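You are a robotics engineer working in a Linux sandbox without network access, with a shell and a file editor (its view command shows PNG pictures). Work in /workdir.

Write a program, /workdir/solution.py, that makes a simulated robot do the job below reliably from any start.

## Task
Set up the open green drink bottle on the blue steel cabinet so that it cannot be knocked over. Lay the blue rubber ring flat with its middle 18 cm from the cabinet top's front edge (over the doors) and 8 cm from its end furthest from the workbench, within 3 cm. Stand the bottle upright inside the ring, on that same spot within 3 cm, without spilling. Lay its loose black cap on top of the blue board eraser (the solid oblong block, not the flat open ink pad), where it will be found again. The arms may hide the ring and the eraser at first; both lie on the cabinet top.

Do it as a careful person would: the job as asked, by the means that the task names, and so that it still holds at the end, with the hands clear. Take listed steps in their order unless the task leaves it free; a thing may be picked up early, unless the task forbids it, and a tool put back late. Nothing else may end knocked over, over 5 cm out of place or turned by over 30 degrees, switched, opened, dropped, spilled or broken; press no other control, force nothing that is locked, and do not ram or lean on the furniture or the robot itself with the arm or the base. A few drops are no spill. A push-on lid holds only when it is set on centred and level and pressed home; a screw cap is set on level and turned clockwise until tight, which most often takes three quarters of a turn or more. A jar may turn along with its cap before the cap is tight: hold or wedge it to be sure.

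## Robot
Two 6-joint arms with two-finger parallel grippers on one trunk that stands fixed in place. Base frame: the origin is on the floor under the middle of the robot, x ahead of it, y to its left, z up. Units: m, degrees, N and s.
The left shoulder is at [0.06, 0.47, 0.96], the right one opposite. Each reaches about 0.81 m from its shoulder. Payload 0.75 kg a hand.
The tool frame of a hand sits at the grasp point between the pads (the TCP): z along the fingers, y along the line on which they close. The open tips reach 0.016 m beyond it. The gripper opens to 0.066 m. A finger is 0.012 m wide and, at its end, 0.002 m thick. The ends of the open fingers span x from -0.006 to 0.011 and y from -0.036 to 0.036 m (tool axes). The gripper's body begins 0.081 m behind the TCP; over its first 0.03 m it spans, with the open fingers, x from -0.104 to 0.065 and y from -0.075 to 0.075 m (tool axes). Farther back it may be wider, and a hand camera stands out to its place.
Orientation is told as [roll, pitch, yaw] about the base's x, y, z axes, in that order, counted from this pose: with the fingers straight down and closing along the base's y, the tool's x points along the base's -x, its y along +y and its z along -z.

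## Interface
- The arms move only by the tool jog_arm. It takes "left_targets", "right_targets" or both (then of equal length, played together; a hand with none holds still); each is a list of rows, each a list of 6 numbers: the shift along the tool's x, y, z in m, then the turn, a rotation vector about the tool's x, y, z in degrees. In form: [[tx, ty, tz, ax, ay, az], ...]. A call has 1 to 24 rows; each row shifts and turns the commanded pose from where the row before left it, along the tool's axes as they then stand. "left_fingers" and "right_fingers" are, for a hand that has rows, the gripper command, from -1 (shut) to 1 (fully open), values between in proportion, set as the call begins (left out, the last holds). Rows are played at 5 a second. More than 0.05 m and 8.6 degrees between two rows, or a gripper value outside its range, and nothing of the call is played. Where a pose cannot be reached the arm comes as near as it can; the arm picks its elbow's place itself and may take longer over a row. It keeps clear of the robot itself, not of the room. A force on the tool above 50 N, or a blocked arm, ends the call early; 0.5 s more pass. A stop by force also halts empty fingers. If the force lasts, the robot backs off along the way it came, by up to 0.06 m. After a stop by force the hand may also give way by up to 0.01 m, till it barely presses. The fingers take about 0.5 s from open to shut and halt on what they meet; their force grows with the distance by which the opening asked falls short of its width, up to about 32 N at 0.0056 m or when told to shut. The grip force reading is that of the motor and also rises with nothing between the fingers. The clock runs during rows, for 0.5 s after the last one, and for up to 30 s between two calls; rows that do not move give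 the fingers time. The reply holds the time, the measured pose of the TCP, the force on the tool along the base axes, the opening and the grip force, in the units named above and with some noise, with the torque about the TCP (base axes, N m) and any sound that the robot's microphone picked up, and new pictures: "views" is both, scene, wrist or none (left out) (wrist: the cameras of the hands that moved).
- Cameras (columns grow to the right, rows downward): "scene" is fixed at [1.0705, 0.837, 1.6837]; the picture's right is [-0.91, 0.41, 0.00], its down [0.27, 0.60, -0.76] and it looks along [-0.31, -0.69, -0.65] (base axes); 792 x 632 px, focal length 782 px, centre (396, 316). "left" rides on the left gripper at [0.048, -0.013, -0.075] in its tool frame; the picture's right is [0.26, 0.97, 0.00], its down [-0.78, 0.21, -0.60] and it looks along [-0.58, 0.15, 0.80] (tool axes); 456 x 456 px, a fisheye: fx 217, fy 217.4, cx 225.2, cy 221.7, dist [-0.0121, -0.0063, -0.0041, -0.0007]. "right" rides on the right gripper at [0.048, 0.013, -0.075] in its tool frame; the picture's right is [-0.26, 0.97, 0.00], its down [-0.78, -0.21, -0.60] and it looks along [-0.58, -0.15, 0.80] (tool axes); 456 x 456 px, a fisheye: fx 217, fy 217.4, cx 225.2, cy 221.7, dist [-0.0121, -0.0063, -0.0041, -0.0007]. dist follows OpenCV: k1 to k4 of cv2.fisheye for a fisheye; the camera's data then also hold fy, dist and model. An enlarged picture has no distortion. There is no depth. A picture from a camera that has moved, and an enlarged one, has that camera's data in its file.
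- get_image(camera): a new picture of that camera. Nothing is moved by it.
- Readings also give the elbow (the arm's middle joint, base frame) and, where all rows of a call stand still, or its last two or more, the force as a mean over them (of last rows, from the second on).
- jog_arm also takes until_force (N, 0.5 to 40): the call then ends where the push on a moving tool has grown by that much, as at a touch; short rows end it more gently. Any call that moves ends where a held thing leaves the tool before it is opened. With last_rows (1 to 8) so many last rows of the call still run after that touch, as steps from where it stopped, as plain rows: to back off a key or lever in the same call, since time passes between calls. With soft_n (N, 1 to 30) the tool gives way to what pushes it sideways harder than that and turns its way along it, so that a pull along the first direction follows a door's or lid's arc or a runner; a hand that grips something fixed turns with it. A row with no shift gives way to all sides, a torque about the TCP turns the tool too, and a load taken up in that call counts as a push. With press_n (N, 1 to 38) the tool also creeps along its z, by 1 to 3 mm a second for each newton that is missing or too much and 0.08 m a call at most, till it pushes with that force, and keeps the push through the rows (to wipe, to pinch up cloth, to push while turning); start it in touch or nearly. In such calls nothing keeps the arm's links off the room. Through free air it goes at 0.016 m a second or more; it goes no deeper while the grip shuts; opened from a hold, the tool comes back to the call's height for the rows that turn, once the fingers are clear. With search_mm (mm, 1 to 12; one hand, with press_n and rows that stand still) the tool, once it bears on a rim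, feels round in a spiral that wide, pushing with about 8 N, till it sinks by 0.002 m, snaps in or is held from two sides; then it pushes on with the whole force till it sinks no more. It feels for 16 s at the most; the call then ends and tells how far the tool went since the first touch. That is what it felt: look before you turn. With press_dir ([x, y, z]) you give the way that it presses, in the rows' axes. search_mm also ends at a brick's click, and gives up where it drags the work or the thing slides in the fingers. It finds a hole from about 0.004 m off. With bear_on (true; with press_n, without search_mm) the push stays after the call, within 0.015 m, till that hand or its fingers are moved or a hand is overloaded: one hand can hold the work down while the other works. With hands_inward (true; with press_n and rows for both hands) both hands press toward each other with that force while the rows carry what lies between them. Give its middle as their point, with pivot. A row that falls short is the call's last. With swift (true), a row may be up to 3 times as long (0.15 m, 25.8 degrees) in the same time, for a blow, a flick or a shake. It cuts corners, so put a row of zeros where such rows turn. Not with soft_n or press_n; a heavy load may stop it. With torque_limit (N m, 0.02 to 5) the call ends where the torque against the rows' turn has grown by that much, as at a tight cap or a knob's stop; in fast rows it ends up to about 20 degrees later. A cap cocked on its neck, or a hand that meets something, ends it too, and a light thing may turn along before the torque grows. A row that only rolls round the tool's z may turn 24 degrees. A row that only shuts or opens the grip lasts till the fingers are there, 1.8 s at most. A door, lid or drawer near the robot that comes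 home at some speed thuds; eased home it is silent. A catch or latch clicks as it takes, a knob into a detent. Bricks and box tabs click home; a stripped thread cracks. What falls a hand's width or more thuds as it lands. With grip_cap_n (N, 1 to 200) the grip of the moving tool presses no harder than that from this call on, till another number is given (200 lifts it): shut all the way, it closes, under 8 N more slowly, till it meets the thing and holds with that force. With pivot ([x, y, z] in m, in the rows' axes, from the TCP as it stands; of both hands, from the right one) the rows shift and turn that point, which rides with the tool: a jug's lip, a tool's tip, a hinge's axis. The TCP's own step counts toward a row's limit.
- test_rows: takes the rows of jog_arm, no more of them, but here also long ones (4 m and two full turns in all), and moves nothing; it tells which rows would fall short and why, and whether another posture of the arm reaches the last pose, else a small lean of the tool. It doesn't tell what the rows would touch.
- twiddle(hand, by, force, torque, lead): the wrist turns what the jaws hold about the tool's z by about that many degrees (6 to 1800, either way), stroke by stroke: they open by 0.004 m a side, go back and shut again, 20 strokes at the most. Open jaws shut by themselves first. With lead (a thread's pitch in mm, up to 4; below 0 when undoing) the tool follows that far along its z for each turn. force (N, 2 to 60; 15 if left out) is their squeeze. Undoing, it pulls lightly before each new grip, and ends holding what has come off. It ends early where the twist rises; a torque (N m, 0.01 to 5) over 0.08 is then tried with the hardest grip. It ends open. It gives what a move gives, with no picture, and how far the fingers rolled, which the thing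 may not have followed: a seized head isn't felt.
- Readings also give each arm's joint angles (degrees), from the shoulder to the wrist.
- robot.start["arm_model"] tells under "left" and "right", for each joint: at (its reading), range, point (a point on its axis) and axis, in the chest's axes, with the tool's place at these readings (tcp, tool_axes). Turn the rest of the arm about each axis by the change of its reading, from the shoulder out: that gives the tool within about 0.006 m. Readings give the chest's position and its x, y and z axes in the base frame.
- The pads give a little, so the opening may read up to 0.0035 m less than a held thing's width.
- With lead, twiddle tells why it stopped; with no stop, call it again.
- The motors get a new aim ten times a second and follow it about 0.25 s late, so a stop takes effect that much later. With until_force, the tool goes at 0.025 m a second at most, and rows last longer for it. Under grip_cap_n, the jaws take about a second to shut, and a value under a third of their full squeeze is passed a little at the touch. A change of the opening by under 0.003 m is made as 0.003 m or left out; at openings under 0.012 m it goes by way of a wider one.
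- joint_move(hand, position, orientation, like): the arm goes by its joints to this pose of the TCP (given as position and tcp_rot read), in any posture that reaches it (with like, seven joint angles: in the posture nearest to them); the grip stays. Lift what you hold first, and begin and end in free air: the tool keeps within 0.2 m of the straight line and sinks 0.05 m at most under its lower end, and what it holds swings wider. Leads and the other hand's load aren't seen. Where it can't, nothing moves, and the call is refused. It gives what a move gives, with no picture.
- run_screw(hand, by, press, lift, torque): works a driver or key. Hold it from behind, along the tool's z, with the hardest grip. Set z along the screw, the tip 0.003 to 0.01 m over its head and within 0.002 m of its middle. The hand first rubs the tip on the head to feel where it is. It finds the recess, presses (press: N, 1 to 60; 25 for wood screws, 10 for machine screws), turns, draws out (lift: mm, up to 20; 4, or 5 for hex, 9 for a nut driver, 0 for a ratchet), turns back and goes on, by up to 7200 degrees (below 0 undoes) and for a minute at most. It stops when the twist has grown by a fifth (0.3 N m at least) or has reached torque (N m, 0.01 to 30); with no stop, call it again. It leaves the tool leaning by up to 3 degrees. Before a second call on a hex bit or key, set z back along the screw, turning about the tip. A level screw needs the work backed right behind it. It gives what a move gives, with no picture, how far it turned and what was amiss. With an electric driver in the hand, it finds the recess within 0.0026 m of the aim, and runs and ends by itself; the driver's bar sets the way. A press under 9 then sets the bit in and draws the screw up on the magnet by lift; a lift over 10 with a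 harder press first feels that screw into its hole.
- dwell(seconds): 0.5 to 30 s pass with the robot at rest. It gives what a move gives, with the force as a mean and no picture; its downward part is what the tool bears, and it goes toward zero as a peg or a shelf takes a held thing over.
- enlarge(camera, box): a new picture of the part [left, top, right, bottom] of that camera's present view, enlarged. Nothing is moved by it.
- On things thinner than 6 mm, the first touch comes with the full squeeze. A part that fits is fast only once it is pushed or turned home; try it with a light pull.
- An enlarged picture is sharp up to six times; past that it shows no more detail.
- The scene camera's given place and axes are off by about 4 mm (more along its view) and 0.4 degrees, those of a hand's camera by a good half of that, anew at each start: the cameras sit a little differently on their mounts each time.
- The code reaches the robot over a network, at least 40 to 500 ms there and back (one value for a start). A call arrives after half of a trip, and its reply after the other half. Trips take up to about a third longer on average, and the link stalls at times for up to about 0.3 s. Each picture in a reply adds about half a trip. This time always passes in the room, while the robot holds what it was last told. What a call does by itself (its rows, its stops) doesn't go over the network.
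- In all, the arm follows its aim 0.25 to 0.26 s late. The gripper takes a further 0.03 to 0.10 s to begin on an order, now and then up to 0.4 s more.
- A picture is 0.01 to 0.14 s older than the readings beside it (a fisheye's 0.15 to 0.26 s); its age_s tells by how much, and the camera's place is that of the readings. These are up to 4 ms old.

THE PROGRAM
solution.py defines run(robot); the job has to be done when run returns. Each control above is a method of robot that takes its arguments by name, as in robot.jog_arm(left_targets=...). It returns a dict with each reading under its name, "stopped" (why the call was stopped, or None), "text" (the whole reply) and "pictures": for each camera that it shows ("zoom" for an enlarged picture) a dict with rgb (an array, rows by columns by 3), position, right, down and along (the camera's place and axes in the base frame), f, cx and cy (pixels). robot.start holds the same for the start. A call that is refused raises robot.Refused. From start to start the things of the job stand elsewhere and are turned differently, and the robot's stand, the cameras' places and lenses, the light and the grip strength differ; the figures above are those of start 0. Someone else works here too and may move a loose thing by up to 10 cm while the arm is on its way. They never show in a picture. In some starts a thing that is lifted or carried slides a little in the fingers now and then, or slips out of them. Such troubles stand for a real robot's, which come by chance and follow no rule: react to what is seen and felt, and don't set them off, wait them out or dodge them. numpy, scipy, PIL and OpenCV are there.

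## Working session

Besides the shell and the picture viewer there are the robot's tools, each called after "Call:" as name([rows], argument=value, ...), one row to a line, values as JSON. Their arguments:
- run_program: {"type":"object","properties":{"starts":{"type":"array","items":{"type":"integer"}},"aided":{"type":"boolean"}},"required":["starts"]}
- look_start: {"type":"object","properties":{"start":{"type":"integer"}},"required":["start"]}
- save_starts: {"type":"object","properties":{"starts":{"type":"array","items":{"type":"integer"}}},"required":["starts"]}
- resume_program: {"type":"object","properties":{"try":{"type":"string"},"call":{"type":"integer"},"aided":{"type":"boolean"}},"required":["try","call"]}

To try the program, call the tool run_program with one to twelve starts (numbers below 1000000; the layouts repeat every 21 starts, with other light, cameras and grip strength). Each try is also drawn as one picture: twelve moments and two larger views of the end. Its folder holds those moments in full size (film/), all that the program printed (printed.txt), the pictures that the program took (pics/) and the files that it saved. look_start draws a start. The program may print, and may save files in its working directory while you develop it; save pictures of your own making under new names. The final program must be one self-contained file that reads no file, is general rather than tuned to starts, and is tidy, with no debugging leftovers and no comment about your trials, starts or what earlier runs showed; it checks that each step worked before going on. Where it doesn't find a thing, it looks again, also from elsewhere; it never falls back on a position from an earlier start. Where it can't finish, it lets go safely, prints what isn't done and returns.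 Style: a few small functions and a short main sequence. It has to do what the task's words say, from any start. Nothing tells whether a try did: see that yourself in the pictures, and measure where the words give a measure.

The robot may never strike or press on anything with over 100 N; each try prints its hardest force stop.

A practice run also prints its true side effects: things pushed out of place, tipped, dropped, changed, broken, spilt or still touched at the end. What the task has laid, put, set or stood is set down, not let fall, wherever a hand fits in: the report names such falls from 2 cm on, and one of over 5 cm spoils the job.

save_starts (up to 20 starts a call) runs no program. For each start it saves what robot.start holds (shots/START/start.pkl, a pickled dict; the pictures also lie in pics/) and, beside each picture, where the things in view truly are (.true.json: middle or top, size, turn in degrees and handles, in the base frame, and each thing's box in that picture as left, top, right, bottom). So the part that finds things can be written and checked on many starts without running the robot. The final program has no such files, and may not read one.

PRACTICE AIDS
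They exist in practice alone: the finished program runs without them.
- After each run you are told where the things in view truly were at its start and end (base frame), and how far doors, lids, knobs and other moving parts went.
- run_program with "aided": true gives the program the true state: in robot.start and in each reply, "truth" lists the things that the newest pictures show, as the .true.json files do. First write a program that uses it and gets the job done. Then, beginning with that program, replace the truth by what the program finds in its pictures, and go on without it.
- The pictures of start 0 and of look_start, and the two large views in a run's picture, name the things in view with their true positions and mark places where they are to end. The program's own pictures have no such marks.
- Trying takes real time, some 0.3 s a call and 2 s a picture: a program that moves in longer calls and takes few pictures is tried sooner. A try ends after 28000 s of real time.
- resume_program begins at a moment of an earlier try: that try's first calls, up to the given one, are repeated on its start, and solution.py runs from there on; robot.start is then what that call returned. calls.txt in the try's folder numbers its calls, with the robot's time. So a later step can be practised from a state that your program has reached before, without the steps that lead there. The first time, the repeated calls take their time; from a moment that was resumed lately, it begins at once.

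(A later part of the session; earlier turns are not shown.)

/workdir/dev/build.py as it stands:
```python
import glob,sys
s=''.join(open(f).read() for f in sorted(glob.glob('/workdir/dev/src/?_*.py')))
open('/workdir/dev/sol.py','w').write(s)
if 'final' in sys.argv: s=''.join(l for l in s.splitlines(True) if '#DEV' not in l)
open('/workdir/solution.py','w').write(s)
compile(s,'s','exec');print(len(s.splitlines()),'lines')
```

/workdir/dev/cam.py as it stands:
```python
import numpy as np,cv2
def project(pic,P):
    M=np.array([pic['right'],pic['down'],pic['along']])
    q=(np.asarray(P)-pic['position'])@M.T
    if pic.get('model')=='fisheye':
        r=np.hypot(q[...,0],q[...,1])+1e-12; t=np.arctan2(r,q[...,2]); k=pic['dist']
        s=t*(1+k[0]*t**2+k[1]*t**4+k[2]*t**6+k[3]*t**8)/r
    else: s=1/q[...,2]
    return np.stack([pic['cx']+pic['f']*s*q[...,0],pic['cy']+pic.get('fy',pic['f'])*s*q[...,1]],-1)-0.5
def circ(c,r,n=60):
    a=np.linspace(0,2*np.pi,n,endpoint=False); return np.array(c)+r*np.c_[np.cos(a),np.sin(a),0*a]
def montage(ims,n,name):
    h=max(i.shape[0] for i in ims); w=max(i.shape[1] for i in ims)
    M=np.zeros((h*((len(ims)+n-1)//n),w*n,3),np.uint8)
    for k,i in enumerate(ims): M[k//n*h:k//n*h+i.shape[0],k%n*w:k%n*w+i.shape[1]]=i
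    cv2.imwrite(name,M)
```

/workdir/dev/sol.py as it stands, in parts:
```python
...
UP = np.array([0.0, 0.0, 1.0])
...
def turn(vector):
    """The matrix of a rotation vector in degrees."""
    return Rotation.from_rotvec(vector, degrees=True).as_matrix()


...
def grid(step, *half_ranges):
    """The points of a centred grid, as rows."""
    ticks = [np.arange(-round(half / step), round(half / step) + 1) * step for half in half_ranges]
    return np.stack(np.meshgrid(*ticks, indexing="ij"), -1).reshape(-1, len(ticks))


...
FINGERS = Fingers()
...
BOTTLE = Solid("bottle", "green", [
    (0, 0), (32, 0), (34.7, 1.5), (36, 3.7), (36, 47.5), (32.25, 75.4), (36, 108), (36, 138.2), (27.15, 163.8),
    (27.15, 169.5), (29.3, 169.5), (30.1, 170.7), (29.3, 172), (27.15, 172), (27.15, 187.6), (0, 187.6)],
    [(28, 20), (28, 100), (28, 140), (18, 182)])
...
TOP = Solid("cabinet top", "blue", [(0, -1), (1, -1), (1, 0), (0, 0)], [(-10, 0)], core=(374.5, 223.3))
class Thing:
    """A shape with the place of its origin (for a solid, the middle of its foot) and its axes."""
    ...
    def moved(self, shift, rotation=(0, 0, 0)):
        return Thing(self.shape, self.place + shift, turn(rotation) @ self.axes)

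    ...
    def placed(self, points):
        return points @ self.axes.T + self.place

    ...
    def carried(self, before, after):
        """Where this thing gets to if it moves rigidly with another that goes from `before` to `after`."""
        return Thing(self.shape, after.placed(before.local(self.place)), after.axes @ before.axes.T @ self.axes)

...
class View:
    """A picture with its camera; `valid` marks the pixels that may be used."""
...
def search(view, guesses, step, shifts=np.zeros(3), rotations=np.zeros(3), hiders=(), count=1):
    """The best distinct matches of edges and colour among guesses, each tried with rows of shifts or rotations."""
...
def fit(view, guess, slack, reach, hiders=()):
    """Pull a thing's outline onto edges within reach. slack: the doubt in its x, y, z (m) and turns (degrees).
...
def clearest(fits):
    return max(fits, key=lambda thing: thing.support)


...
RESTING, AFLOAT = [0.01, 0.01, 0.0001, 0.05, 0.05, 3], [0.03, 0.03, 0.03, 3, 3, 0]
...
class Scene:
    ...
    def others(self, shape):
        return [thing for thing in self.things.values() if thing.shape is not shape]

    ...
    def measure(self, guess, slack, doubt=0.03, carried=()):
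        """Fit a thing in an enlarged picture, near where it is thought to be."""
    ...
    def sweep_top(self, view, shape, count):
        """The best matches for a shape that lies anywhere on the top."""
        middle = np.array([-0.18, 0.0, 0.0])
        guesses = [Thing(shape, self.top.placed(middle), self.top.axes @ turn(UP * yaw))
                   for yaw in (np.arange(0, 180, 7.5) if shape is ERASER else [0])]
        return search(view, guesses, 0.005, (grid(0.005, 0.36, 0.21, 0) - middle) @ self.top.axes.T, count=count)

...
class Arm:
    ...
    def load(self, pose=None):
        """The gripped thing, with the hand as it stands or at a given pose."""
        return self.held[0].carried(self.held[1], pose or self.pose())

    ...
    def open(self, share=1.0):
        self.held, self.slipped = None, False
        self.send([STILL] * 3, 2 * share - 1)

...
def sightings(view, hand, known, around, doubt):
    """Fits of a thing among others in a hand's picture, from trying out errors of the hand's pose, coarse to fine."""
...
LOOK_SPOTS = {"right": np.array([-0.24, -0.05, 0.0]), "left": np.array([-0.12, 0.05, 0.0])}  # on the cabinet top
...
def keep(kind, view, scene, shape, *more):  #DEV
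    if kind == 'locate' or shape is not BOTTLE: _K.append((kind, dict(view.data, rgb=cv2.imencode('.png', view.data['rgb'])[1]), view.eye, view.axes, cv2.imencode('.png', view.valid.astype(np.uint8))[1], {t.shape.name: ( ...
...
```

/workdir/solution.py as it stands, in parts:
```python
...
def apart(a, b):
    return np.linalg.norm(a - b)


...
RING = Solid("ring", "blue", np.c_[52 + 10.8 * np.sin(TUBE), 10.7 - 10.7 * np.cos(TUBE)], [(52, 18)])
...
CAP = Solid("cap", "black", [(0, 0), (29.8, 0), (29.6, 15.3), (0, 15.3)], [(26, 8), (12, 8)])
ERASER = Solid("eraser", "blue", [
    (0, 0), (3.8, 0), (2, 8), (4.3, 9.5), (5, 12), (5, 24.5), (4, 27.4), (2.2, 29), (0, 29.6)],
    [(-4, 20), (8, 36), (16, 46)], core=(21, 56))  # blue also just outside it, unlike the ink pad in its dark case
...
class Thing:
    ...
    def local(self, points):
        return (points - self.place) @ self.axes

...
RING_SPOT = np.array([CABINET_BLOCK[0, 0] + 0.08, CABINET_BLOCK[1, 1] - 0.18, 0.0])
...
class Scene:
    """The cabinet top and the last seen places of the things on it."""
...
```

```bash
cd /workdir/dev; ls ../runs/023_start105 | head -30; python3 rep.py 023; cat ../runs/023_start111/printed.txt; grep -n "TROUBLE" -B12 -A12 ../runs/023_start111/log.txt | cut -c1-220
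```

```text
calls.txt
film
film.png
keep.pkl
log.txt
pics
printed.txt
snap01.jpg
snap02.jpg
snap03.jpg
snap04.jpg
snap05.jpg
snap06.jpg
snap07.jpg
snap08.jpg
snap09.jpg
snap10.jpg
snap11.jpg
snap12.jpg
snap13.jpg
snap14.jpg
snap15.jpg
snap16.jpg
snap17.jpg
snap18.jpg
snap19.jpg
snap20.jpg
solution.py
trace.pkl
105 | B87 C90 E83 G79 R84 T98 b83 c94 e91 h80 m98 r76 to93 | plan r0.02 l0.14 | worst 0.14 | sh 21 tw 1.4 | lean 0.6 | slid -0 | tr 0
106 | B87 C88 E99 G79 R83 T100 b91 c93 e99 h88 m97 r93 to96 | plan r0.18 l0.01 | worst 0.19 | sh 13 tw 3.3 | lean 0.8 | slid -0 | tr 0
107 | B85 C89 E99 G79 R87 T98 b95 c95 e93 h88 m99 r96 to98 | plan r0.01 l0.00 | worst 0.04 | sh 26 tw 6.0 | lean 1.7 | slid -0 | tr 0
108 | B87 C85 E93 G44 R24 T99 b91 c93 e100 h87 m96 r89 to95 | plan r0.00 r0.33 l0.52 | worst 0.85 | sh 18 tw 3.3 | lean 1.2 | slid -0 | tr 1
109 | B83 C74 E91 G74 R87 T98 b95 c93 e99 h82 m98 r88 to97 | plan r0.01 l0.75 | worst 0.18 | sh 9 tw 2.9 | lean 1.2 | slid -2 | tr 0
110 | B87 C90 E96 G70 R65 T100 b92 c90 e100 h85 m98 r94 to86 | plan r0.02 l0.00 | worst 0.01 | sh 30 tw 6.2 | lean 0.8 | slid -0 | tr 0
111 | B84 C90 E93 G84 R89 T98 b90 c94 e99 h83 m95 r97 to93 | plan r0.01 r0.00 l0.20 | worst 0.18 | sh 48 tw 4.0 | lean 1.5 | slid -4 | tr 1
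112 | B85 C92 E96 G85 R91 T100 b86 c94 e100 h78 m97 r96 to95 | plan r0.00 l0.28 | worst 0.26 | sh 25 tw 3.4 | lean 1.4 | slid -1 | tr 0
113 | B86 C85 E94 G72 R86 T100 b97 c92 e99 h90 m92 r94 to95 | plan r0.01 l0.69 | worst 0.49 | sh 17 tw 2.3 | lean 0.8 | slid -1 | tr 0
114 | B84 C92 E94 G77 R87 T88 b91 c93 e99 h81 m92 r97 to95 | plan r0.01 l0.20 | worst 0.12 | sh 17 tw 4.8 | lean 1.0 | slid -3 | tr 0
115 | B86 C89 E98 G81 R92 T99 b87 c92 e100 h82 m98 r92 to97 | plan r0.05 l0.03 | worst 0.09 | sh 19 tw 6.2 | lean 0.5 | slid -1 | tr 0
116 | B87 C94 E98 G64 R27 T98 b86 c92 e100 h80 m98 r92 to97 | plan r0.01 r0.04 l0.00 | worst 0.06 | sh 24 tw 3.4 | lean 1.2 | slid -1 | tr 1
Trouble: the right arm was stopped: stopped in row 9 (right hand): the held thing left the tool; the commanded pose is now the measured one
Done.
43-   shift [-10.   16.2 -11.2] twist [ 1.8 -1.8 -2.8]
44-  . 80.9 r n3 miss [-0.7  1.2 -0.4] at [ 670.3 -181.2  937.4] q [27 44  0 55 -8 42 17] F [-9 -3  2] gap 66.0 
45-  . 82.2 r n3 miss [-1.  -0.4 -0.8] at [ 675.8 -181.   923.4] q [27 46  0 54 -8 41 17] F [-22 -11   0] gap 66.0 
46-at grasp [ 1.3 -0.1 -0.1]
47-   snap 5
48-   snap 6
49-  . 85.9 r n6 miss [ 1.2  1.1 -0. ] at [ 677.4 -179.8  923.7] q [27 46  0 53 -8 41 16] F [-10  -5   1] gap 22.4 
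50-gap 0.0224
51-  . 87.8 r n6 miss [ 0.5 -1.2 -5.2] at [ 677.9 -181.   934.5] q [26 46  0 51 -7 44 16] F [  0   0 -11] gap 22.4 
52-  . 88.9 r n2 miss [ 1.  -1.5 -1.8] at [ 678.4 -181.3  937.9] q [26 46  0 51 -7 44 16] F [11  5 -6] gap 22.4 
53-travel right [-318.9 -143.8   33.1] [-318.9 -143.8   33.1] [-301.1   -6.1   40.8] [-301.1   -6.1   40.8] worst 0.00
54-  . 92.1 r n16 miss [ 41.1 -51.8   1.5] at [ 632.8 -124.6  947.4] q [31 41  0 58  2 40  2] F [-5 -2 -1] gap 0.0 stopped in row 9 (right hand): the held thing left the tool; the commanded pose is now the measured one
55:TROUBLE the right arm was stopped: stopped in row 9 (right hand): the held thing left the tool; the commanded pose is now the measured one
56-  . 93.6 r n3 miss [-0.3  0.4  0. ] at [ 632.5 -124.2  947.4] q [31 41  0 58  2 40  1] F [2 2 0] gap 40.0 
57-travel right [-309.7  -71.1   42.5] [-309.7  -71.1   42.5] [-681.4  195.2  255.8] [-681.4  195.2  255.8] worst 0.00
58-  . 99.1 r n24 miss [ 61.6   9.6 -25.1] at [ 244.2 -197.7 1135. ] q [ 56 -15   0  93  -1  86  -4] F [ 2  1 -9] gap 40.0 
59-  . 100.8 r n5 miss [-4.3 -2.2  4.5] at [ 178.3 -209.5 1164.6] q [ 67 -18   0  90  -2  97   1] F [ 3  2 -7] gap 40.0 
60-  . 101.8 r n0 miss [-0.7 -0.6 -1.5] at [ 181.9 -207.9 1158.6] q [ 65 -17   0  89   0  98   0] F [-3 -4 -5] gap 40.0 
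61-  . 103.3 r n3 miss [-0.6 -0.2 -2.7] at [ 182.  -207.5 1157.4] q [ 65 -17   0  89   0  98   0] F [-3 -5 -5] gap 66.0 
62-find bottle [442.   82.6 894.4] lean 0.7 sup 0.90 sc 0.72 [-298.2  191.    -0. ]
63-find eraser [718.7 159.4 894.9] lean 0.3 sup 0.99 sc 0.60 [-50.7  45.4  -0. ]
64-find ring [625.  -80.1 893.9] lean 0.3 sup 0.97 sc 0.20 [-288.   -53.7   -0. ]
65-find cap [509.4 136.5 894.6] lean 0.2 sup 0.94 sc 0.63 [-212.6  180.    -0. ]
66-plan ring right 0.00 [42.   4.4  0. ] [42.   4.5  0. ]
67-travel right [-681.9  195.4  253.1] [-681.9  195.4  253.1] [-350.   -94.    79.5] [-350.   -94.    79.5] worst 0.00
```

View /workdir/runs/023_start111/film.png

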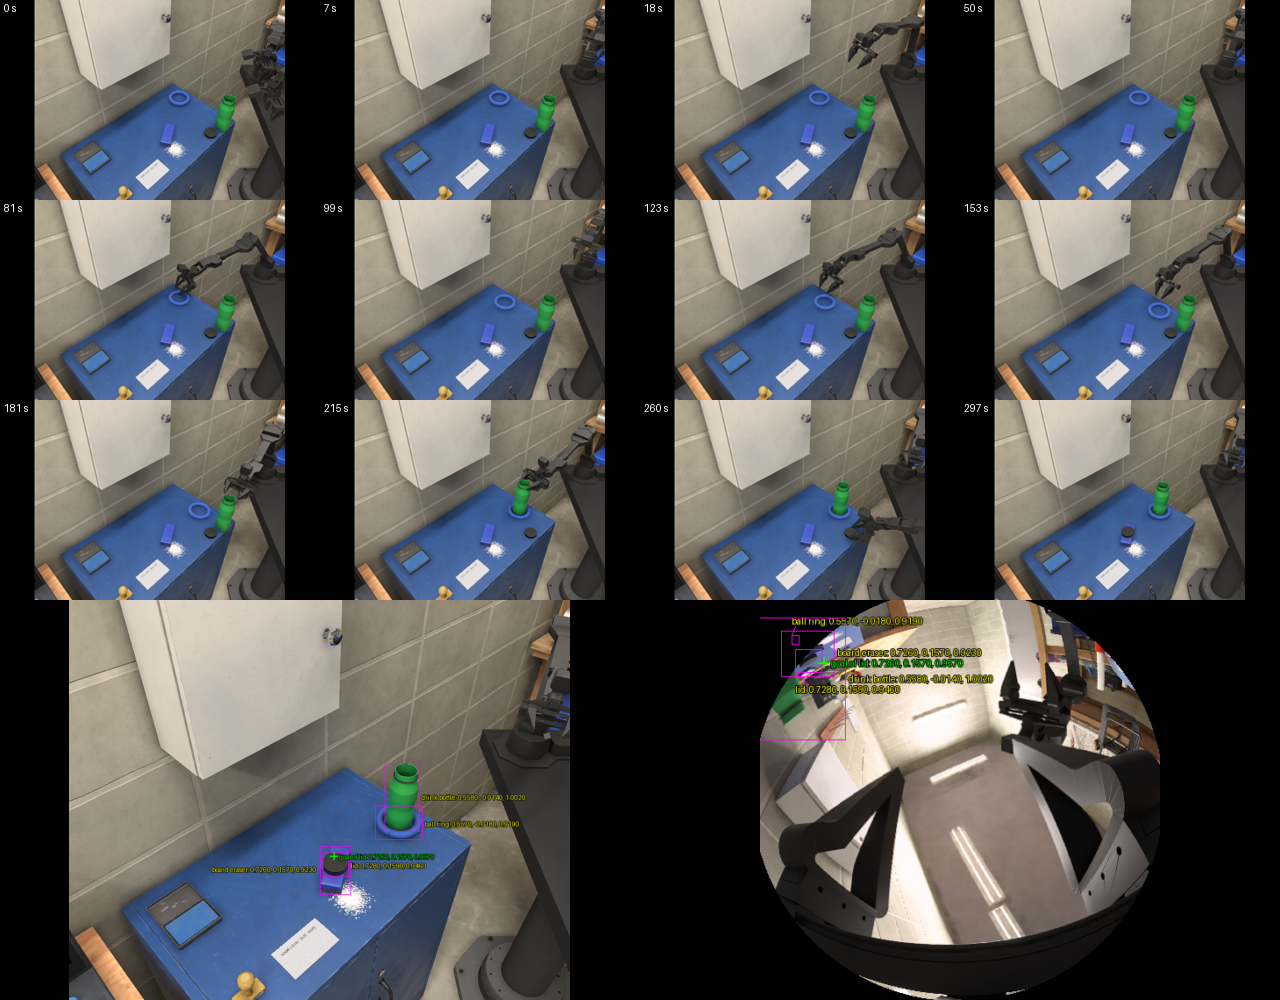

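```bash
cd /workdir/dev; cat test_hide.txt
```

```text
_measure = Scene.measure
def _m(self, guess, slack, doubt=0.03):
    t = _measure(self, guess, slack, doubt); p = self.top.local(t.place)
    if t.shape is ERASER or (t.shape is RING and apart(p, RING_SPOT) > .04) or (t.shape is CAP and p[2] < .015): t.support = 0.1
    return t
Scene.measure = _m
```

```bash
cd /workdir/dev; cat > test_hide.txt <<'E'
_measure = Scene.measure
def _m(self, guess, slack, doubt=0.03, carried=()):
    t = _measure(self, guess, slack, doubt, carried); p = self.top.local(t.place)
    if t.shape is ERASER or (t.shape is RING and apart(p, RING_SPOT) > .04) or (t.shape is CAP and p[2] < .015): t.support = 0.1
    return t
Scene.measure = _m
E
python3 build.py; cat test_hide.txt >> ../solution.py
```

```text
1133 lines
```

Call:
run_program(starts=[12,13,14,15], aided=true)

```text
start 12: the program ran to its end; ended at 411 s after 234 calls; force stops 0; side effects: none; picture: runs/024_start12/film.png
truly, at the start (base frame, m): ball ring middle [0.677, -0.033, 0.914], turned -135.0 degrees; steel cabinet top top [0.784, 0.232, 0.903], turned -132.0 degrees; drink bottle middle [0.429, 0.099, 0.997], turned 143.0 degrees; lid middle [0.509, 0.196, 0.911], turned 138.0 degrees; board eraser middle [0.721, 0.135, 0.918], turned -16.0 degrees
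truly, at the end (base frame, m): ball ring middle [0.559, 0.042, 0.914], turned -113.0 degrees; steel cabinet top top [0.784, 0.232, 0.903], turned -132.0 degrees; drink bottle middle [0.559, 0.043, 0.997], turned 131.0 degrees; lid middle [0.724, 0.134, 0.941], turned 158.0 degrees; board eraser middle [0.722, 0.134, 0.918], turned -16.0 degrees
Done.

start 13: the program ran to its end; ended at 755 s after 460 calls; force stops 0; side effects: none; picture: runs/024_start13/film.png
truly, at the start (base frame, m): ball ring middle [0.708, -0.141, 0.911], turned 33.0 degrees; steel cabinet top top [0.831, 0.048, 0.9], turned -141.0 degrees; drink bottle middle [0.451, -0.012, 0.994], turned -52.0 degrees; lid middle [0.553, 0.058, 0.908], turned 129.0 degrees; board eraser middle [0.714, 0.098, 0.915], turned 53.0 degrees
truly, at the end (base frame, m): ball ring middle [0.573, -0.102, 0.911], turned 38.0 degrees; steel cabinet top top [0.831, 0.048, 0.9], turned -141.0 degrees; drink bottle middle [0.575, -0.1, 0.994], turned -66.0 degrees; lid middle [0.553, 0.058, 0.908], turned 129.0 degrees; board eraser middle [0.714, 0.098, 0.915], turned 53.0 degrees
Trouble: the ring is no longer where it was
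Trouble: the eraser is not to be seen
Trouble: the eraser is not to be seen
Trouble: the eraser is not to be seen
Trouble: the eraser is not to be seen
Trouble: the eraser is not to be seen
Trouble: the eraser is not to be seen
Trouble: the eraser is not to be seen
Trouble: the eraser is not to be seen
Trouble: the eraser is not to be seen
Not done: laying the cap on the eraser

start 14: the program ran to its end; ended at 844 s after 491 calls; force stops 0; side effects: none; picture: runs/024_start14/film.png
truly, at the start (base frame, m): ball ring middle [0.66, -0.113, 0.918], turned 137.0 degrees; steel cabinet top top [0.801, 0.166, 0.908], turned -133.0 degrees; drink bottle middle [0.48, 0.056, 1.002], turned 138.0 degrees; lid middle [0.524, 0.137, 0.916], turned 137.0 degrees; board eraser middle [0.697, 0.136, 0.923], turned -101.0 degrees
truly, at the end (base frame, m): ball ring middle [0.568, -0.018, 0.918], turned 157.0 degrees; steel cabinet top top [0.801, 0.166, 0.908], turned -133.0 degrees; drink bottle middle [0.568, -0.019, 1.002], turned 129.0 degrees; lid middle [0.524, 0.137, 0.916], turned 137.0 degrees; board eraser middle [0.697, 0.136, 0.923], turned -101.0 degrees
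Trouble: the bottle has slid in the fingers
Trouble: the eraser is not to be seen
Trouble: the eraser is not to be seen
Trouble: the eraser is not to be seen
Trouble: the eraser is not to be seen
Trouble: the eraser is not to be seen
Trouble: the eraser is not to be seen
Trouble: the eraser is not to be seen
Trouble: the eraser is not to be seen
Trouble: the eraser is not to be seen
Not done: laying the cap on the eraser

start 15: the program ran to its end; ended at 443 s after 268 calls; force stops 0; side effects: none; picture: runs/024_start15/film.png
truly, at the start (base frame, m): ball ring middle [0.632, -0.086, 0.903], turned -50.0 degrees; steel cabinet top top [0.748, 0.205, 0.893], turned -130.0 degrees; drink bottle middle [0.394, 0.053, 0.987], turned -44.0 degrees; lid middle [0.474, 0.159, 0.901], turned 140.0 degrees; board eraser middle [0.639, 0.109, 0.908], turned -13.0 degrees
truly, at the end (base frame, m): ball ring middle [0.521, 0.012, 0.903], turned 16.0 degrees; steel cabinet top top [0.748, 0.205, 0.893], turned -130.0 degrees; drink bottle middle [0.521, 0.011, 0.987], turned -55.0 degrees; lid middle [0.643, 0.106, 0.931], turned 135.0 degrees; board eraser middle [0.641, 0.108, 0.908], turned -13.0 degrees
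Trouble: the ring is no longer where it was
Done.
```

```bash
cd /workdir/dev; python3 build.py; for s in 12 13 14 15; do echo == $s; grep -n -A1 "^find eraser" ../runs/024_start$s/log.txt | grep -v "sup 0.10" | grep -A1 "find eraser" | grep -v '^--' | head -12 | cut -c1-150; grep -m1 truth ../runs/024_start$s/log.txt; done; cat snaps.py
```

```text
1133 lines
== 12
27:find eraser [722.9 138.5 895.6] lean 0.2 sup 0.59 sc 0.65 [-116.3  -15.9    0. ]
28-   snap 2
42:find eraser [726.6 135.7 895.6] lean 0.2 sup 0.95 sc 0.62 [-115.9  -20.5    0. ]
43-   snap 6
108:find eraser [722.3 138.9 895.6] lean 0.2 sup 0.56 sc 0.65 [-116.5  -15.2    0. ]
109-   snap 14
120:find eraser [726.3 135.8 895.6] lean 0.2 sup 0.98 sc 0.61 [-116.1  -20.2    0. ]
121-   snap 17
214:find eraser [517.1   2.1 894.5] lean 0.2 sup 0.66 sc 0.38 [-355.1   47.1    0. ]
215-   snap 24
226:find eraser [726.  135.6 895.6] lean 0.2 sup 0.99 sc 0.63 [-116.4  -20.2    0. ]
227-   snap 27
   truth ring [-268.5  -97.8   11. ] t0 ttle [-336.4  174.8   94. ] t0 lid [-210.8  180.3    8. ] t0 aser [-114.2  -18.1   15. ] t0
== 13
27:find eraser [ 588.6 -211.7  897.2] lean 0.2 sup 0.45 sc 0.47 [-355.4  -48.1    0. ]
28-   snap 2
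42:find eraser [621.1 137.1 897.4] lean 0.2 sup 0.50 sc 0.41 [-110.5  202.3    0. ]
43-   snap 6
92:find eraser [643.9 156.3 897.5] lean 0.2 sup 0.52 sc 0.39 [-80.7 202.8  -0. ]
93-   snap 10
158:find eraser [ 588.3 -211.   897.2] lean 0.2 sup 0.49 sc 0.42 [-355.2  -47.4    0. ]
159-   snap 20
170:find eraser [620.1 136.5 897.4] lean 0.2 sup 0.52 sc 0.40 [-111.6  202.4    0. ]
171-   snap 23
263:find eraser [ 605.5 -232.   897.2] lean 0.2 sup 0.52 sc 0.45 [-355.1  -74.6    0. ]
264-   snap 30
   truth ring [-214.5  -69.5   11. ] t0 ttle [-333.1  192.5   94. ] t0 lid [-209.8  182.7    8. ] t0 aser [-59.5 112.5  15. ] t0
== 14
27:find eraser [693.8 137.1 904.2] lean 0.1 sup 0.83 sc 0.53 [-92.3  54.1   0. ]
28-   snap 2
103:find eraser [693.5 137.3 904.2] lean 0.1 sup 0.83 sc 0.51 [-92.4  54.5   0. ]
104-   snap 13
115:find eraser [691.  134.2 904.2] lean 0.1 sup 0.66 sc 0.56 [-96.3  54.3   0. ]
116-   snap 16
200:find eraser [692.7 135.9 904.2] lean 0.1 sup 0.82 sc 0.54 [-93.9  54.2   0. ]
201-   snap 23
212:find eraser [692.4 134.9 904.2] lean 0.1 sup 0.67 sc 0.55 [-94.9  53.6   0. ]
213-   snap 26
304:find eraser [519.2 -59.4 904.4] lean 0.1 sup 0.63 sc 0.38 [-355.    47.5    0. ]
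305-   snap 33
   truth ring [-300.2  -87.2   10. ] t0 ttle [-299.4  159.7   94. ] t0 lid [-210.1  182.8    8. ] t0 aser [-92.9  55.6  15. ] t0
== 15
27:find eraser [641.8 118.4 882.4] lean 0.4 sup 0.65 sc 0.67 [-143.4   21.7   -0. ]
28-   snap 2
42:find eraser [639.3 114.  882.4] lean 0.4 sup 0.74 sc 0.64 [-148.4   20.8   -0. ]
43-   snap 6
84:find eraser [639.8 117.3 882.4] lean 0.4 sup 0.57 sc 0.58 [-145.5   22.6   -0.1]
85-   snap 9
98:find eraser [639.3 116.  882.4] lean 0.4 sup 0.84 sc 0.66 [-146.8   22.1    0. ]
99-   snap 13
162:find eraser [643.5 118.2 882.4] lean 0.4 sup 0.56 sc 0.59 [-142.5   20.3   -0. ]
163-   snap 21
174:find eraser [640.1 116.  882.4] lean 0.4 sup 0.85 sc 0.65 [-146.4   21.5    0. ]
175-   snap 24
   truth ring [-297.5  -98.2   10. ] t0 ttle [-344.   173.5   94. ] t0 lid [-211.4  180.3    8. ] t0 aser [-143.6   21.8   15. ] t0
import sys,glob,cv2
from cam import montage
fs=sorted(glob.glob(f'/workdir/runs/{sys.argv[1]}/snap*.jpg'))
if len(sys.argv)>2: fs=[fs[int(a)-1] for a in sys.argv[2:]]
ims=[]
for f in fs:
    im=cv2.imread(f)
    if im.shape[1]>500: im=im[:,80:-80]
    n=456 if len(fs)<=6 else 380
    im=cv2.resize(im,(n,n),interpolation=cv2.INTER_AREA);cv2.putText(im,f[-6:-4],(5,25),0,.8,(255,255,255),2);ims.append(im)
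montage(ims,min(len(ims),3 if len(ims)<=6 else 5),'/workdir/dev/a.png')
```

```bash
cd /workdir/dev; python3 - <<'E'
import cv2
from cam import montage
ims=[]
for s,n in ((13,2),(13,6),(14,2),(14,16),(15,2),(15,6)):
    im=cv2.imread(f'../runs/024_start{s}/snap{n:02d}.jpg'); im=cv2.resize(im[40:300,100:360],(520,520),interpolation=cv2.INTER_CUBIC); cv2.putText(im,f'{s}/{n}',(5,25),0,.8,(255,255,255),2); ims.append(im)
montage(ims,3,'a.png')
E
sed -n 28,45p ../runs/024_start14/log.txt | cut -c1-200
```

```text
   snap 2
find ring [ 656.3 -112.9  904.1] lean 0.1 sup 0.82 sc 0.58 [-300.4  -89.2   -0. ]
   snap 3
find cap [1060.4  408.3  903.7] lean 0.1 sup 0.79 sc 0.19 [356.2 -28.4   0. ]
   snap 4
travel right [-437.3   -1.3  239.5] [-437.3   -1.3  239.5] [-694.5  197.8  253.3] [-694.5  197.8  253.3] worst 0.00
  . 35.2 r n19 miss [ 2.4  0.2 -0.4] at [ 184.9 -206.8 1159.7] q [ 65 -17   0  89   0  98   0] F [ 6 11  9] gap 66.0 
  . 36.1 r n0 miss [ 0.9  0.3 -1.8] at [ 183.4 -206.7 1158.3] q [ 65 -17   0  89   0  98   0] F [ 1 -1  1] gap 66.0 
travel left [-391.7  471.3  247.5] [-391.7  471.3  247.5] [-165.6  245.2  244.6] [-165.6  245.2  244.6] worst 0.00
  . 40.4 l n18 miss [-2.  -0.1 -3.8] at [ 502.6  213.8 1145.4] q [30  6  0 75  0 60  0] F [-16   9 -10] gap 66.0 
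mount [-1.2  1.   1.4] 0.96
locate left cabine moved [ -2.  -10.2  -6.8] [-2.   1.6 -1.4] sup 0.84 0.99
   snap 5
   shift [-6.1 -5.5  0.2] twist [-2.9 -0.4  0.5]
travel left [-175.2  247.3  240.9] [-175.2  247.3  240.9] [-398.6  476.8  255. ] [-398.6  476.8  255. ] worst 0.00
  . 52.5 l n19 miss [ 2.3 -0.8 -3.2] at [ 184.8  206.6 1156.9] q [ 65 -16   0  89   0  98   0] F [ 3 -3 -7] gap 66.0 
  . 53.4 l n0 miss [ 1.  -0.7 -3.3] at [ 183.5  206.7 1156.8] q [ 65 -16   0  89   0  98   0] F [ 0  0 -2] gap 66.0 
   truth ring [-300.2  -87.2   10. ] t0 ttle [-299.4  159.7   94. ] t0 lid [-210.1  182.8    8. ] t0 aser [-92.9  55.6  15. ] t0
```

View /workdir/dev/a.png

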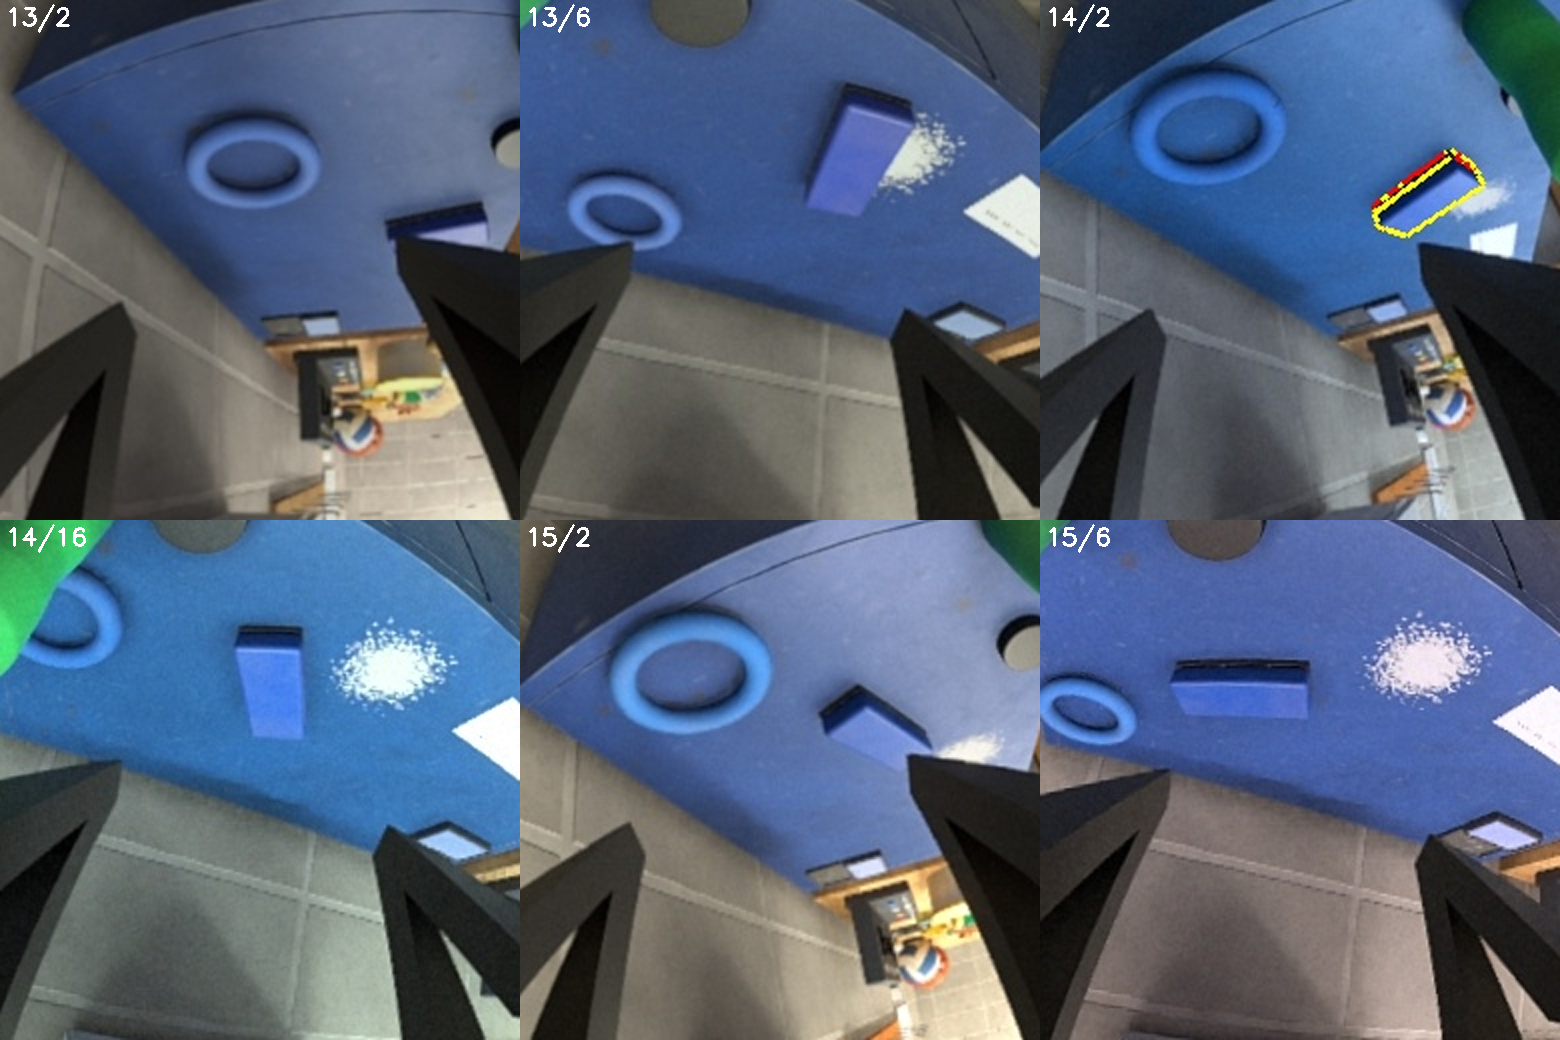

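```bash
cd /workdir/dev; cat c4.py; cat > ld_prep.py <<'E'
import sys,glob,pickle,cv2,numpy as np
from sol import *
import sol
SH={s.name:s for s in (RING,BOTTLE,CAP,ERASER,TOP)}
out=[]
for d in sorted(glob.glob('../runs/02[13]_start*')):
    for kind,data,eye,axes,valid,things,name,more in pickle.load(open(d+'/keep.pkl','rb')):
        if kind!='locate' or name!='cabinet top' or len(things)<5: continue
        v=View(dict(data,rgb=cv2.imdecode(data['rgb'],-1)));v.eye,v.axes=eye,axes;v.valid=cv2.imdecode(valid,-1).astype(np.float32)
        T={n:Thing(SH[n],*p) for n,p in things.items()};top=T.pop('cabinet top')
        hand=Thing(FINGERS,more[2],more[3]);poses={}
        for miss in ('eraser','ring','cap','bottle'):
            seen=clearest(sightings(v,hand,top,[t for n,t in T.items() if n!=miss],0.04))
            c=Thing(None,eye,axes).carried(seen,top);poses[miss]=(c.place,c.axes,seen.support)
        out.append((d[8:],data,valid,things,poses));print(d,[round(p[2],2) for p in poses.values()],flush=True)
pickle.dump(out,open('ld.pkl','wb'))
E
time python3 ld_prep.py | tail -50
```

```text
from c3 import *
def job(key):
    v,sc,hand,known,others,around,doubt=setup(*key)
    S=list(sightings(v,hand,known,around,max(doubt,.025)));b=max(S,key=lambda s:sum(s.both))
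    far=lambda s:apart(s.middle(),b.middle())>.005
    w=max([s for s in S if far(s)],key=lambda s:s.support,default=None)
    return key,known.shape.name,doubt,b.both,w.both if w else (0,0),1e3*apart(w.middle(),b.middle()) if w else 0
if __name__=='__main__':
    J=[(r,i) for r in runs(*sys.argv[2:]) for i,e in enumerate(entries(r,'locate')) if len(e[7])==4 and e[6] in sys.argv[1]]
    O=Pool(2).map(job,J,1);pickle.dump(O,open('c4.pkl','wb'))
    for g in sorted({o[1:3] for o in O}):
        G=[o for o in O if o[1:3]==g];print(g,len(G))
        print('   best ',' '.join('%s:%.0f/%.0f'%(o[0][0][-2:],o[3][0]*100,o[3][1]*100) for o in sorted(G,key=lambda o:min(o[3]))[:8]))
        print('   wrong',' '.join('%s:%.0f/%.0f(%.0f)'%(o[0][0][-2:],o[4][0]*100,o[4][1]*100,o[5]) for o in sorted(G,key=lambda o:-min(o[4]))[:8]))
Still running in the background as job /tmp/bash_jobs.1000/9c4e63489d3f (pid 9410).
```

```bash
tail -48 /tmp/bash_jobs.1000/9c4e63489d3f/stdout | awk '{print $2,$3,$4,$5}' | paste - - - - ; cat /tmp/bash_jobs.1000/9c4e63489d3f/stderr; cd /workdir/dev; cat > ld.py <<'E'
import os;os.environ['OMP_NUM_THREADS']=os.environ['OPENBLAS_NUM_THREADS']='1'
import sys,pickle,cv2,numpy as np
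from multiprocessing import Pool
from sol import *
cv2.setNumThreads(1)
SH={s.name:s for s in (RING,BOTTLE,CAP,ERASER,TOP)}
D=pickle.load(open('ld.pkl','rb'))
def setup(i,miss):
    name,data,valid,things,poses=D[i]
    v=View(dict(data,rgb=cv2.imdecode(data['rgb'],-1)));v.eye,v.axes=poses[miss][:2];v.valid=cv2.imdecode(valid,-1).astype(np.float32)
    sc=Scene.__new__(Scene);sc.things={SH[n]:Thing(SH[n],*p) for n,p in things.items()};sc.top=sc.things.pop(TOP)
    return v,sc,sc.things.pop(SH[miss])
def old(v,sc,shape,side):
    return [fit(v,g,RESTING,0.008,sc.others(shape)) for g in sc.sweep_top(v,shape,5)]
def new(v,sc,shape,side,reach=0.004):
    spot=LOOK_SPOTS[side];hid=sc.others(shape)
    guesses=[Thing(shape,sc.top.placed(spot+o),sc.top.axes@turn(UP*yaw)) for o in grid(0.1,0.2,0.2,0) if np.linalg.norm(o)<.25 for yaw in (np.arange(0,180,7.5) if shape is ERASER else [0])]
    M=search(v,guesses,0.005,grid(0.005,0.05,0.05,0)@sc.top.axes.T,hiders=hid,count=4)
    out=[]
    for g in M:
        m=search(v,[g.moved(0,r) for r in grid(2.5,0,0,5 if shape is ERASER else 0)],0.002,grid(0.002,0.012,0.012,0)@g.axes.T,hiders=hid,count=2)
        out+=[fit(v,x,RESTING,reach,hid) for x in m]
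    return out
def job(a):
    i,miss,fn=a;v,sc,true=setup(i,miss);F=globals()[fn](v,sc,true.shape,('right','left')[i%2])
    good=max([f.support for f in F if apart(f.place,true.place)<.012],default=0)
    bad=max([f for f in F if apart(f.place,true.place)>=.012],key=lambda f:f.support,default=None)
    return good,bad.support if bad else 0,apart(bad.place,true.place) if bad else 0
if __name__=='__main__':
    with Pool(2) as p:
        for miss in sys.argv[2].split(','):
            R=p.map(job,[(i,miss,sys.argv[1]) for i in range(len(D))],1)
            for k in (0,1): print(miss,'rl'[k],' '.join('%.0f'%(100*g)+('/%.0f(%.0f)'%(100*b,1e3*d) if b>.6 else '') for g,b,d in R[k::2]),flush=True)
E
time python3 ld.py old eraser,ring,cap,bottle
```

```text
[0.9, 0.9, 0.89, 0.89]	[0.95, 0.92, 0.9, 0.92]	[0.93, 0.93, 0.92, 0.9]	[0.91, 0.9, 0.89, 0.91]
[0.9, 0.9, 0.9, 0.9]	[0.91, 0.89, 0.88, 0.91]	[0.78, 0.77, 0.76, 0.78]	[0.9, 0.87, 0.88, 0.88]
[0.9, 0.89, 0.9, 0.9]	[0.89, 0.89, 0.87, 0.89]	[0.87, 0.84, 0.85, 0.89]	[0.94, 0.92, 0.9, 0.92]
[0.85, 0.84, 0.84, 0.85]	[0.88, 0.89, 0.86, 0.79]	[0.92, 0.91, 0.92, 0.93]	[0.92, 0.91, 0.92, 0.88]
[0.81, 0.83, 0.86, 0.87]	[0.95, 0.93, 0.93, 0.91]	[0.9, 0.9, 0.88, 0.88]	[0.92, 0.93, 0.94, 0.92]
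[0.88, 0.89, 0.88, 0.88]	[0.9, 0.9, 0.89, 0.92]	[0.72, 0.89, 0.87, 0.91]	[0.94, 0.94, 0.93, 0.93]
[0.89, 0.92, 0.89, 0.89]	[0.95, 0.91, 0.91, 0.93]	[0.87, 0.89, 0.85, 0.89]	[0.9, 0.9, 0.89, 0.91]
[0.81, 0.81, 0.8, 0.84]	[0.87, 0.81, 0.81, 0.84]	[0.93, 0.92, 0.92, 0.93]	[0.96, 0.95, 0.94, 0.94]
[0.87, 0.88, 0.85, 0.9]	[0.9, 0.86, 0.9, 0.85]	[0.78, 0.84, 0.74, 0.71]	[0.88, 0.85, 0.83, 0.9]
[0.56, 0.87, 0.74, 0.74]	[0.93, 0.93, 0.93, 0.88]	[0.9, 0.91, 0.9, 0.91]	[0.95, 0.91, 0.91, 0.9]
[0.89, 0.9, 0.9, 0.92]	[0.9, 0.89, 0.87, 0.9]	[0.77, 0.77, 0.8, 0.83]	[0.95, 0.91, 0.9, 0.92]
[0.89, 0.9, 0.88, 0.9]	[0.95, 0.94, 0.93, 0.91]	[0.92, 0.91, 0.89, 0.91]	[0.94, 0.93, 0.92, 0.91]

real	17m11.981s
user	16m5.745s
sys	1m10.530s
eraser r 30 58 90 52 77 46 83 0 39 78 87 67 74 82 0 81 0 57 0 90 89 56 87 65
eraser l 88 91 92 65 71 93/71(28) 85 74 82 91/64(30) 92/62(33) 92/65(30) 91 89/63(32) 62 91 73 86 85 88 75 91 89 93/74(25)
ring r 80 85 85 71 85 87 85 90 87 82 80 86 85 84 86 88 85 86 86 87 87 80 89 85
ring l 88 88 93 85 30 85 76 87 95 85 93 86 93 75 84 85 86 88 91 90 85 91 88 85
cap r 90/79(622) 97/79(597) 95/72(582) 87/74(108) 90/75(570) 95/78(585) 0/78(622) 93/74(587) 99/83(621) 88/77(623) 81/77(585) 94/76(622) 87/74(592) 95/75(624) 0/73(593) 92/80(585) 89/70(609) 90/83(628) 0/68(651) 95/77(597) 93/76(601) 89/81(593) 95/76(622) 94/81(649)
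cap l 92 91 97/62(580) 93 90 97 89 89 96 93 94 96 94 89 94 94 96 93/72(400) 96/68(547) 98 94 96/66(529) 95 95
bottle r 76 77 79 66 88 63 72 72 77 74 69 71 80 76 66 78 70 84 0 70 74 68 82 72
bottle l 77 64 77 85 68 71 59 67 86 89 77 74 76 70 72 90 87 82 76 87 72 77 86 81
real	2m35.438s
user	4m44.546s
sys	0m18.319s
```

```bash
cd /workdir/dev; time timeout 560 python3 ld.py new eraser,cap
```

```text
eraser r 78/74(47) 61/71(366) 92/63(275) 0/73(270) 77/63(277) 0/73(314) 82/73(324) 76 0/66(307) 74/70(337) 87/77(295) 57 74/70(25) 84/64(26) 0/65(329) 80/68(286) 0/70(308) 81/80(73) 0 91/73(274) 89 79/73(271) 87/64(27) 66/74(313)
eraser l 85/78(245) 91 96 87 71 93 85/68(16) 81 83/84(213) 92 95 92 93 90 84 92 73 87 90 95 74/68(17) 95 89 95
cap r 0 0 0 0 0 94 0 93 0 0 0 0 0 95 0 0 0 90 0 0 0 0 98 0
cap l 92 91 97 93 90 97 89 89 96 92 94 96 94 89 94 94 95 93 96 98 94 96 95 95
real	3m23.355s
user	6m32.359s
sys	0m6.868s
```

```bash
cd /workdir/dev; python3 - <<'E'
s=open('ld.py').read()
s=s.replace("def job(a):",'''def mid(v,sc,shape,side):
    middle=LOOK_SPOTS[side];hid=sc.others(shape)
    guesses=[Thing(shape,sc.top.placed(middle),sc.top.axes@turn(UP*yaw)) for yaw in (np.arange(0,180,7.5) if shape is ERASER else [0])]
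    M=search(v,guesses,0.005,(grid(0.005,0.36,0.21,0)-middle)@sc.top.axes.T,count=5)
    sc.view=lambda g:v
    import sol;sol.keep=lambda *a:0
    return [sc.measure(g,RESTING) for g in M if apart(g.place,v.eye)<.55]
def job(a):''')
open('ld.py','w').write(s)
E
time timeout 570 python3 ld.py mid eraser,ring,cap,bottle
```

```text
eraser r 84 75 91 67 88 64 75 77 73 68 86 67 73 84 0 81 0 0/63(35) 0 91 89 83 87 64
eraser l 90 92 92 80 70 93 85 81 86 92 95 92 92 90 77 91 72 84 88 85 75 92 89 95
ring r 82/63(251) 86 86 71 84 88 86 92 87 86 81 87 86 85 86 88 88 86 86 87 87 80 90 87
ring l 28 88 93 83 81 85 76 88 94 85 93 86 93 77 85 85 86 88 91 90 85 91 89 85
cap r 89/69(147) 97 92/89(150) 87/86(108) 84 94 0/66(105) 92/67(120) 99 83 81 94 88/78(132) 95 98 84 90 89/67(149) 0/66(14) 91 86 89 95 94
cap l 92 92 97 93 90 97 89 89 96 92 94 96 94 89 94 93 95 93 96 98 94 96 95 95
bottle r 75 77 80/63(13) 65 89/68(14) 66 72 78 80 76 73 73 86 80 65 81 71 84 47 74 75 70 82 69
bottle l 80 73 76 85 69 86 60 71 87 90 77 84 77 70 72 93 89 83 78 87 74 88 86 84
real	4m52.095s
user	9m10.827s
sys	0m20.566s
```

```bash
cd /workdir/dev; python3 - <<'E'
s=open('ld.py').read()
s=s.replace("def job(a):",'''def two(v,sc,shape,side):
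    middle=LOOK_SPOTS[side];hid=sc.others(shape)
    guesses=[Thing(shape,sc.top.placed(middle),sc.top.axes@turn(UP*yaw)) for yaw in (np.arange(0,180,7.5) if shape is ERASER else [0])]
    M=search(v,guesses,0.004,grid(0.004,0.22,0.2,0)@sc.top.axes.T,count=5)
    M=[search(v,[g.moved(0,r) for r in grid(2.5,0,0,5 if shape is ERASER else 0)],0.002,grid(0.002,0.01,0.01,0)@g.axes.T,hiders=hid)[0] for g in M]
    return [fit(v,g,RESTING,.004,hid) for g in M]
def job(a):''')
open('ld.py','w').write(s)
E
time timeout 570 python3 ld.py two eraser,ring,cap,bottle
```

```text
eraser r 79 75 92 50 75 51 83 77 36 71 86 57 74 75 0 81 0 81 0 91 89 81 87 64
eraser l 85 91 96 72 71 92/75(14) 82 81/66(13) 83 92/73(18) 92/67(16) 92/70(19) 91/69(15) 89/69(19) 83 91 72 86 84/64(14) 95 75 95 89 92
ring r 82/71(251) 86 87 72 86 87 86 92 86 85 78 86 87 85 87 88 86 85 85 87 87 80 89 86
ring l 28 88 93 63 34 85 75 87 94 85 94 86 93 77 86 85 87 88 91 90 86 91 89 85
cap r 0 0 0 0 0 0 0 0 0 0 0 0 0 0 0 0 0 0 0 0 0 0 0 0
cap l 92 92 97/65(59) 93 90 97 89 89 96 92 94 96 94 89 94 94 95 93 96/65(221) 98 94 96 95 95
bottle r 0 0 0 0 0 51 71 0 77 0 0 47 0 0 0 0 0 0 0 0 77 0 32 0
bottle l 77 70 76 84 68 72 60 67 86 88 77 72 76 70 71 90 88 82/63(15) 77 87 71 80 86 80
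real	2m44.418s
user	5m2.260s
sys	0m16.472s
```

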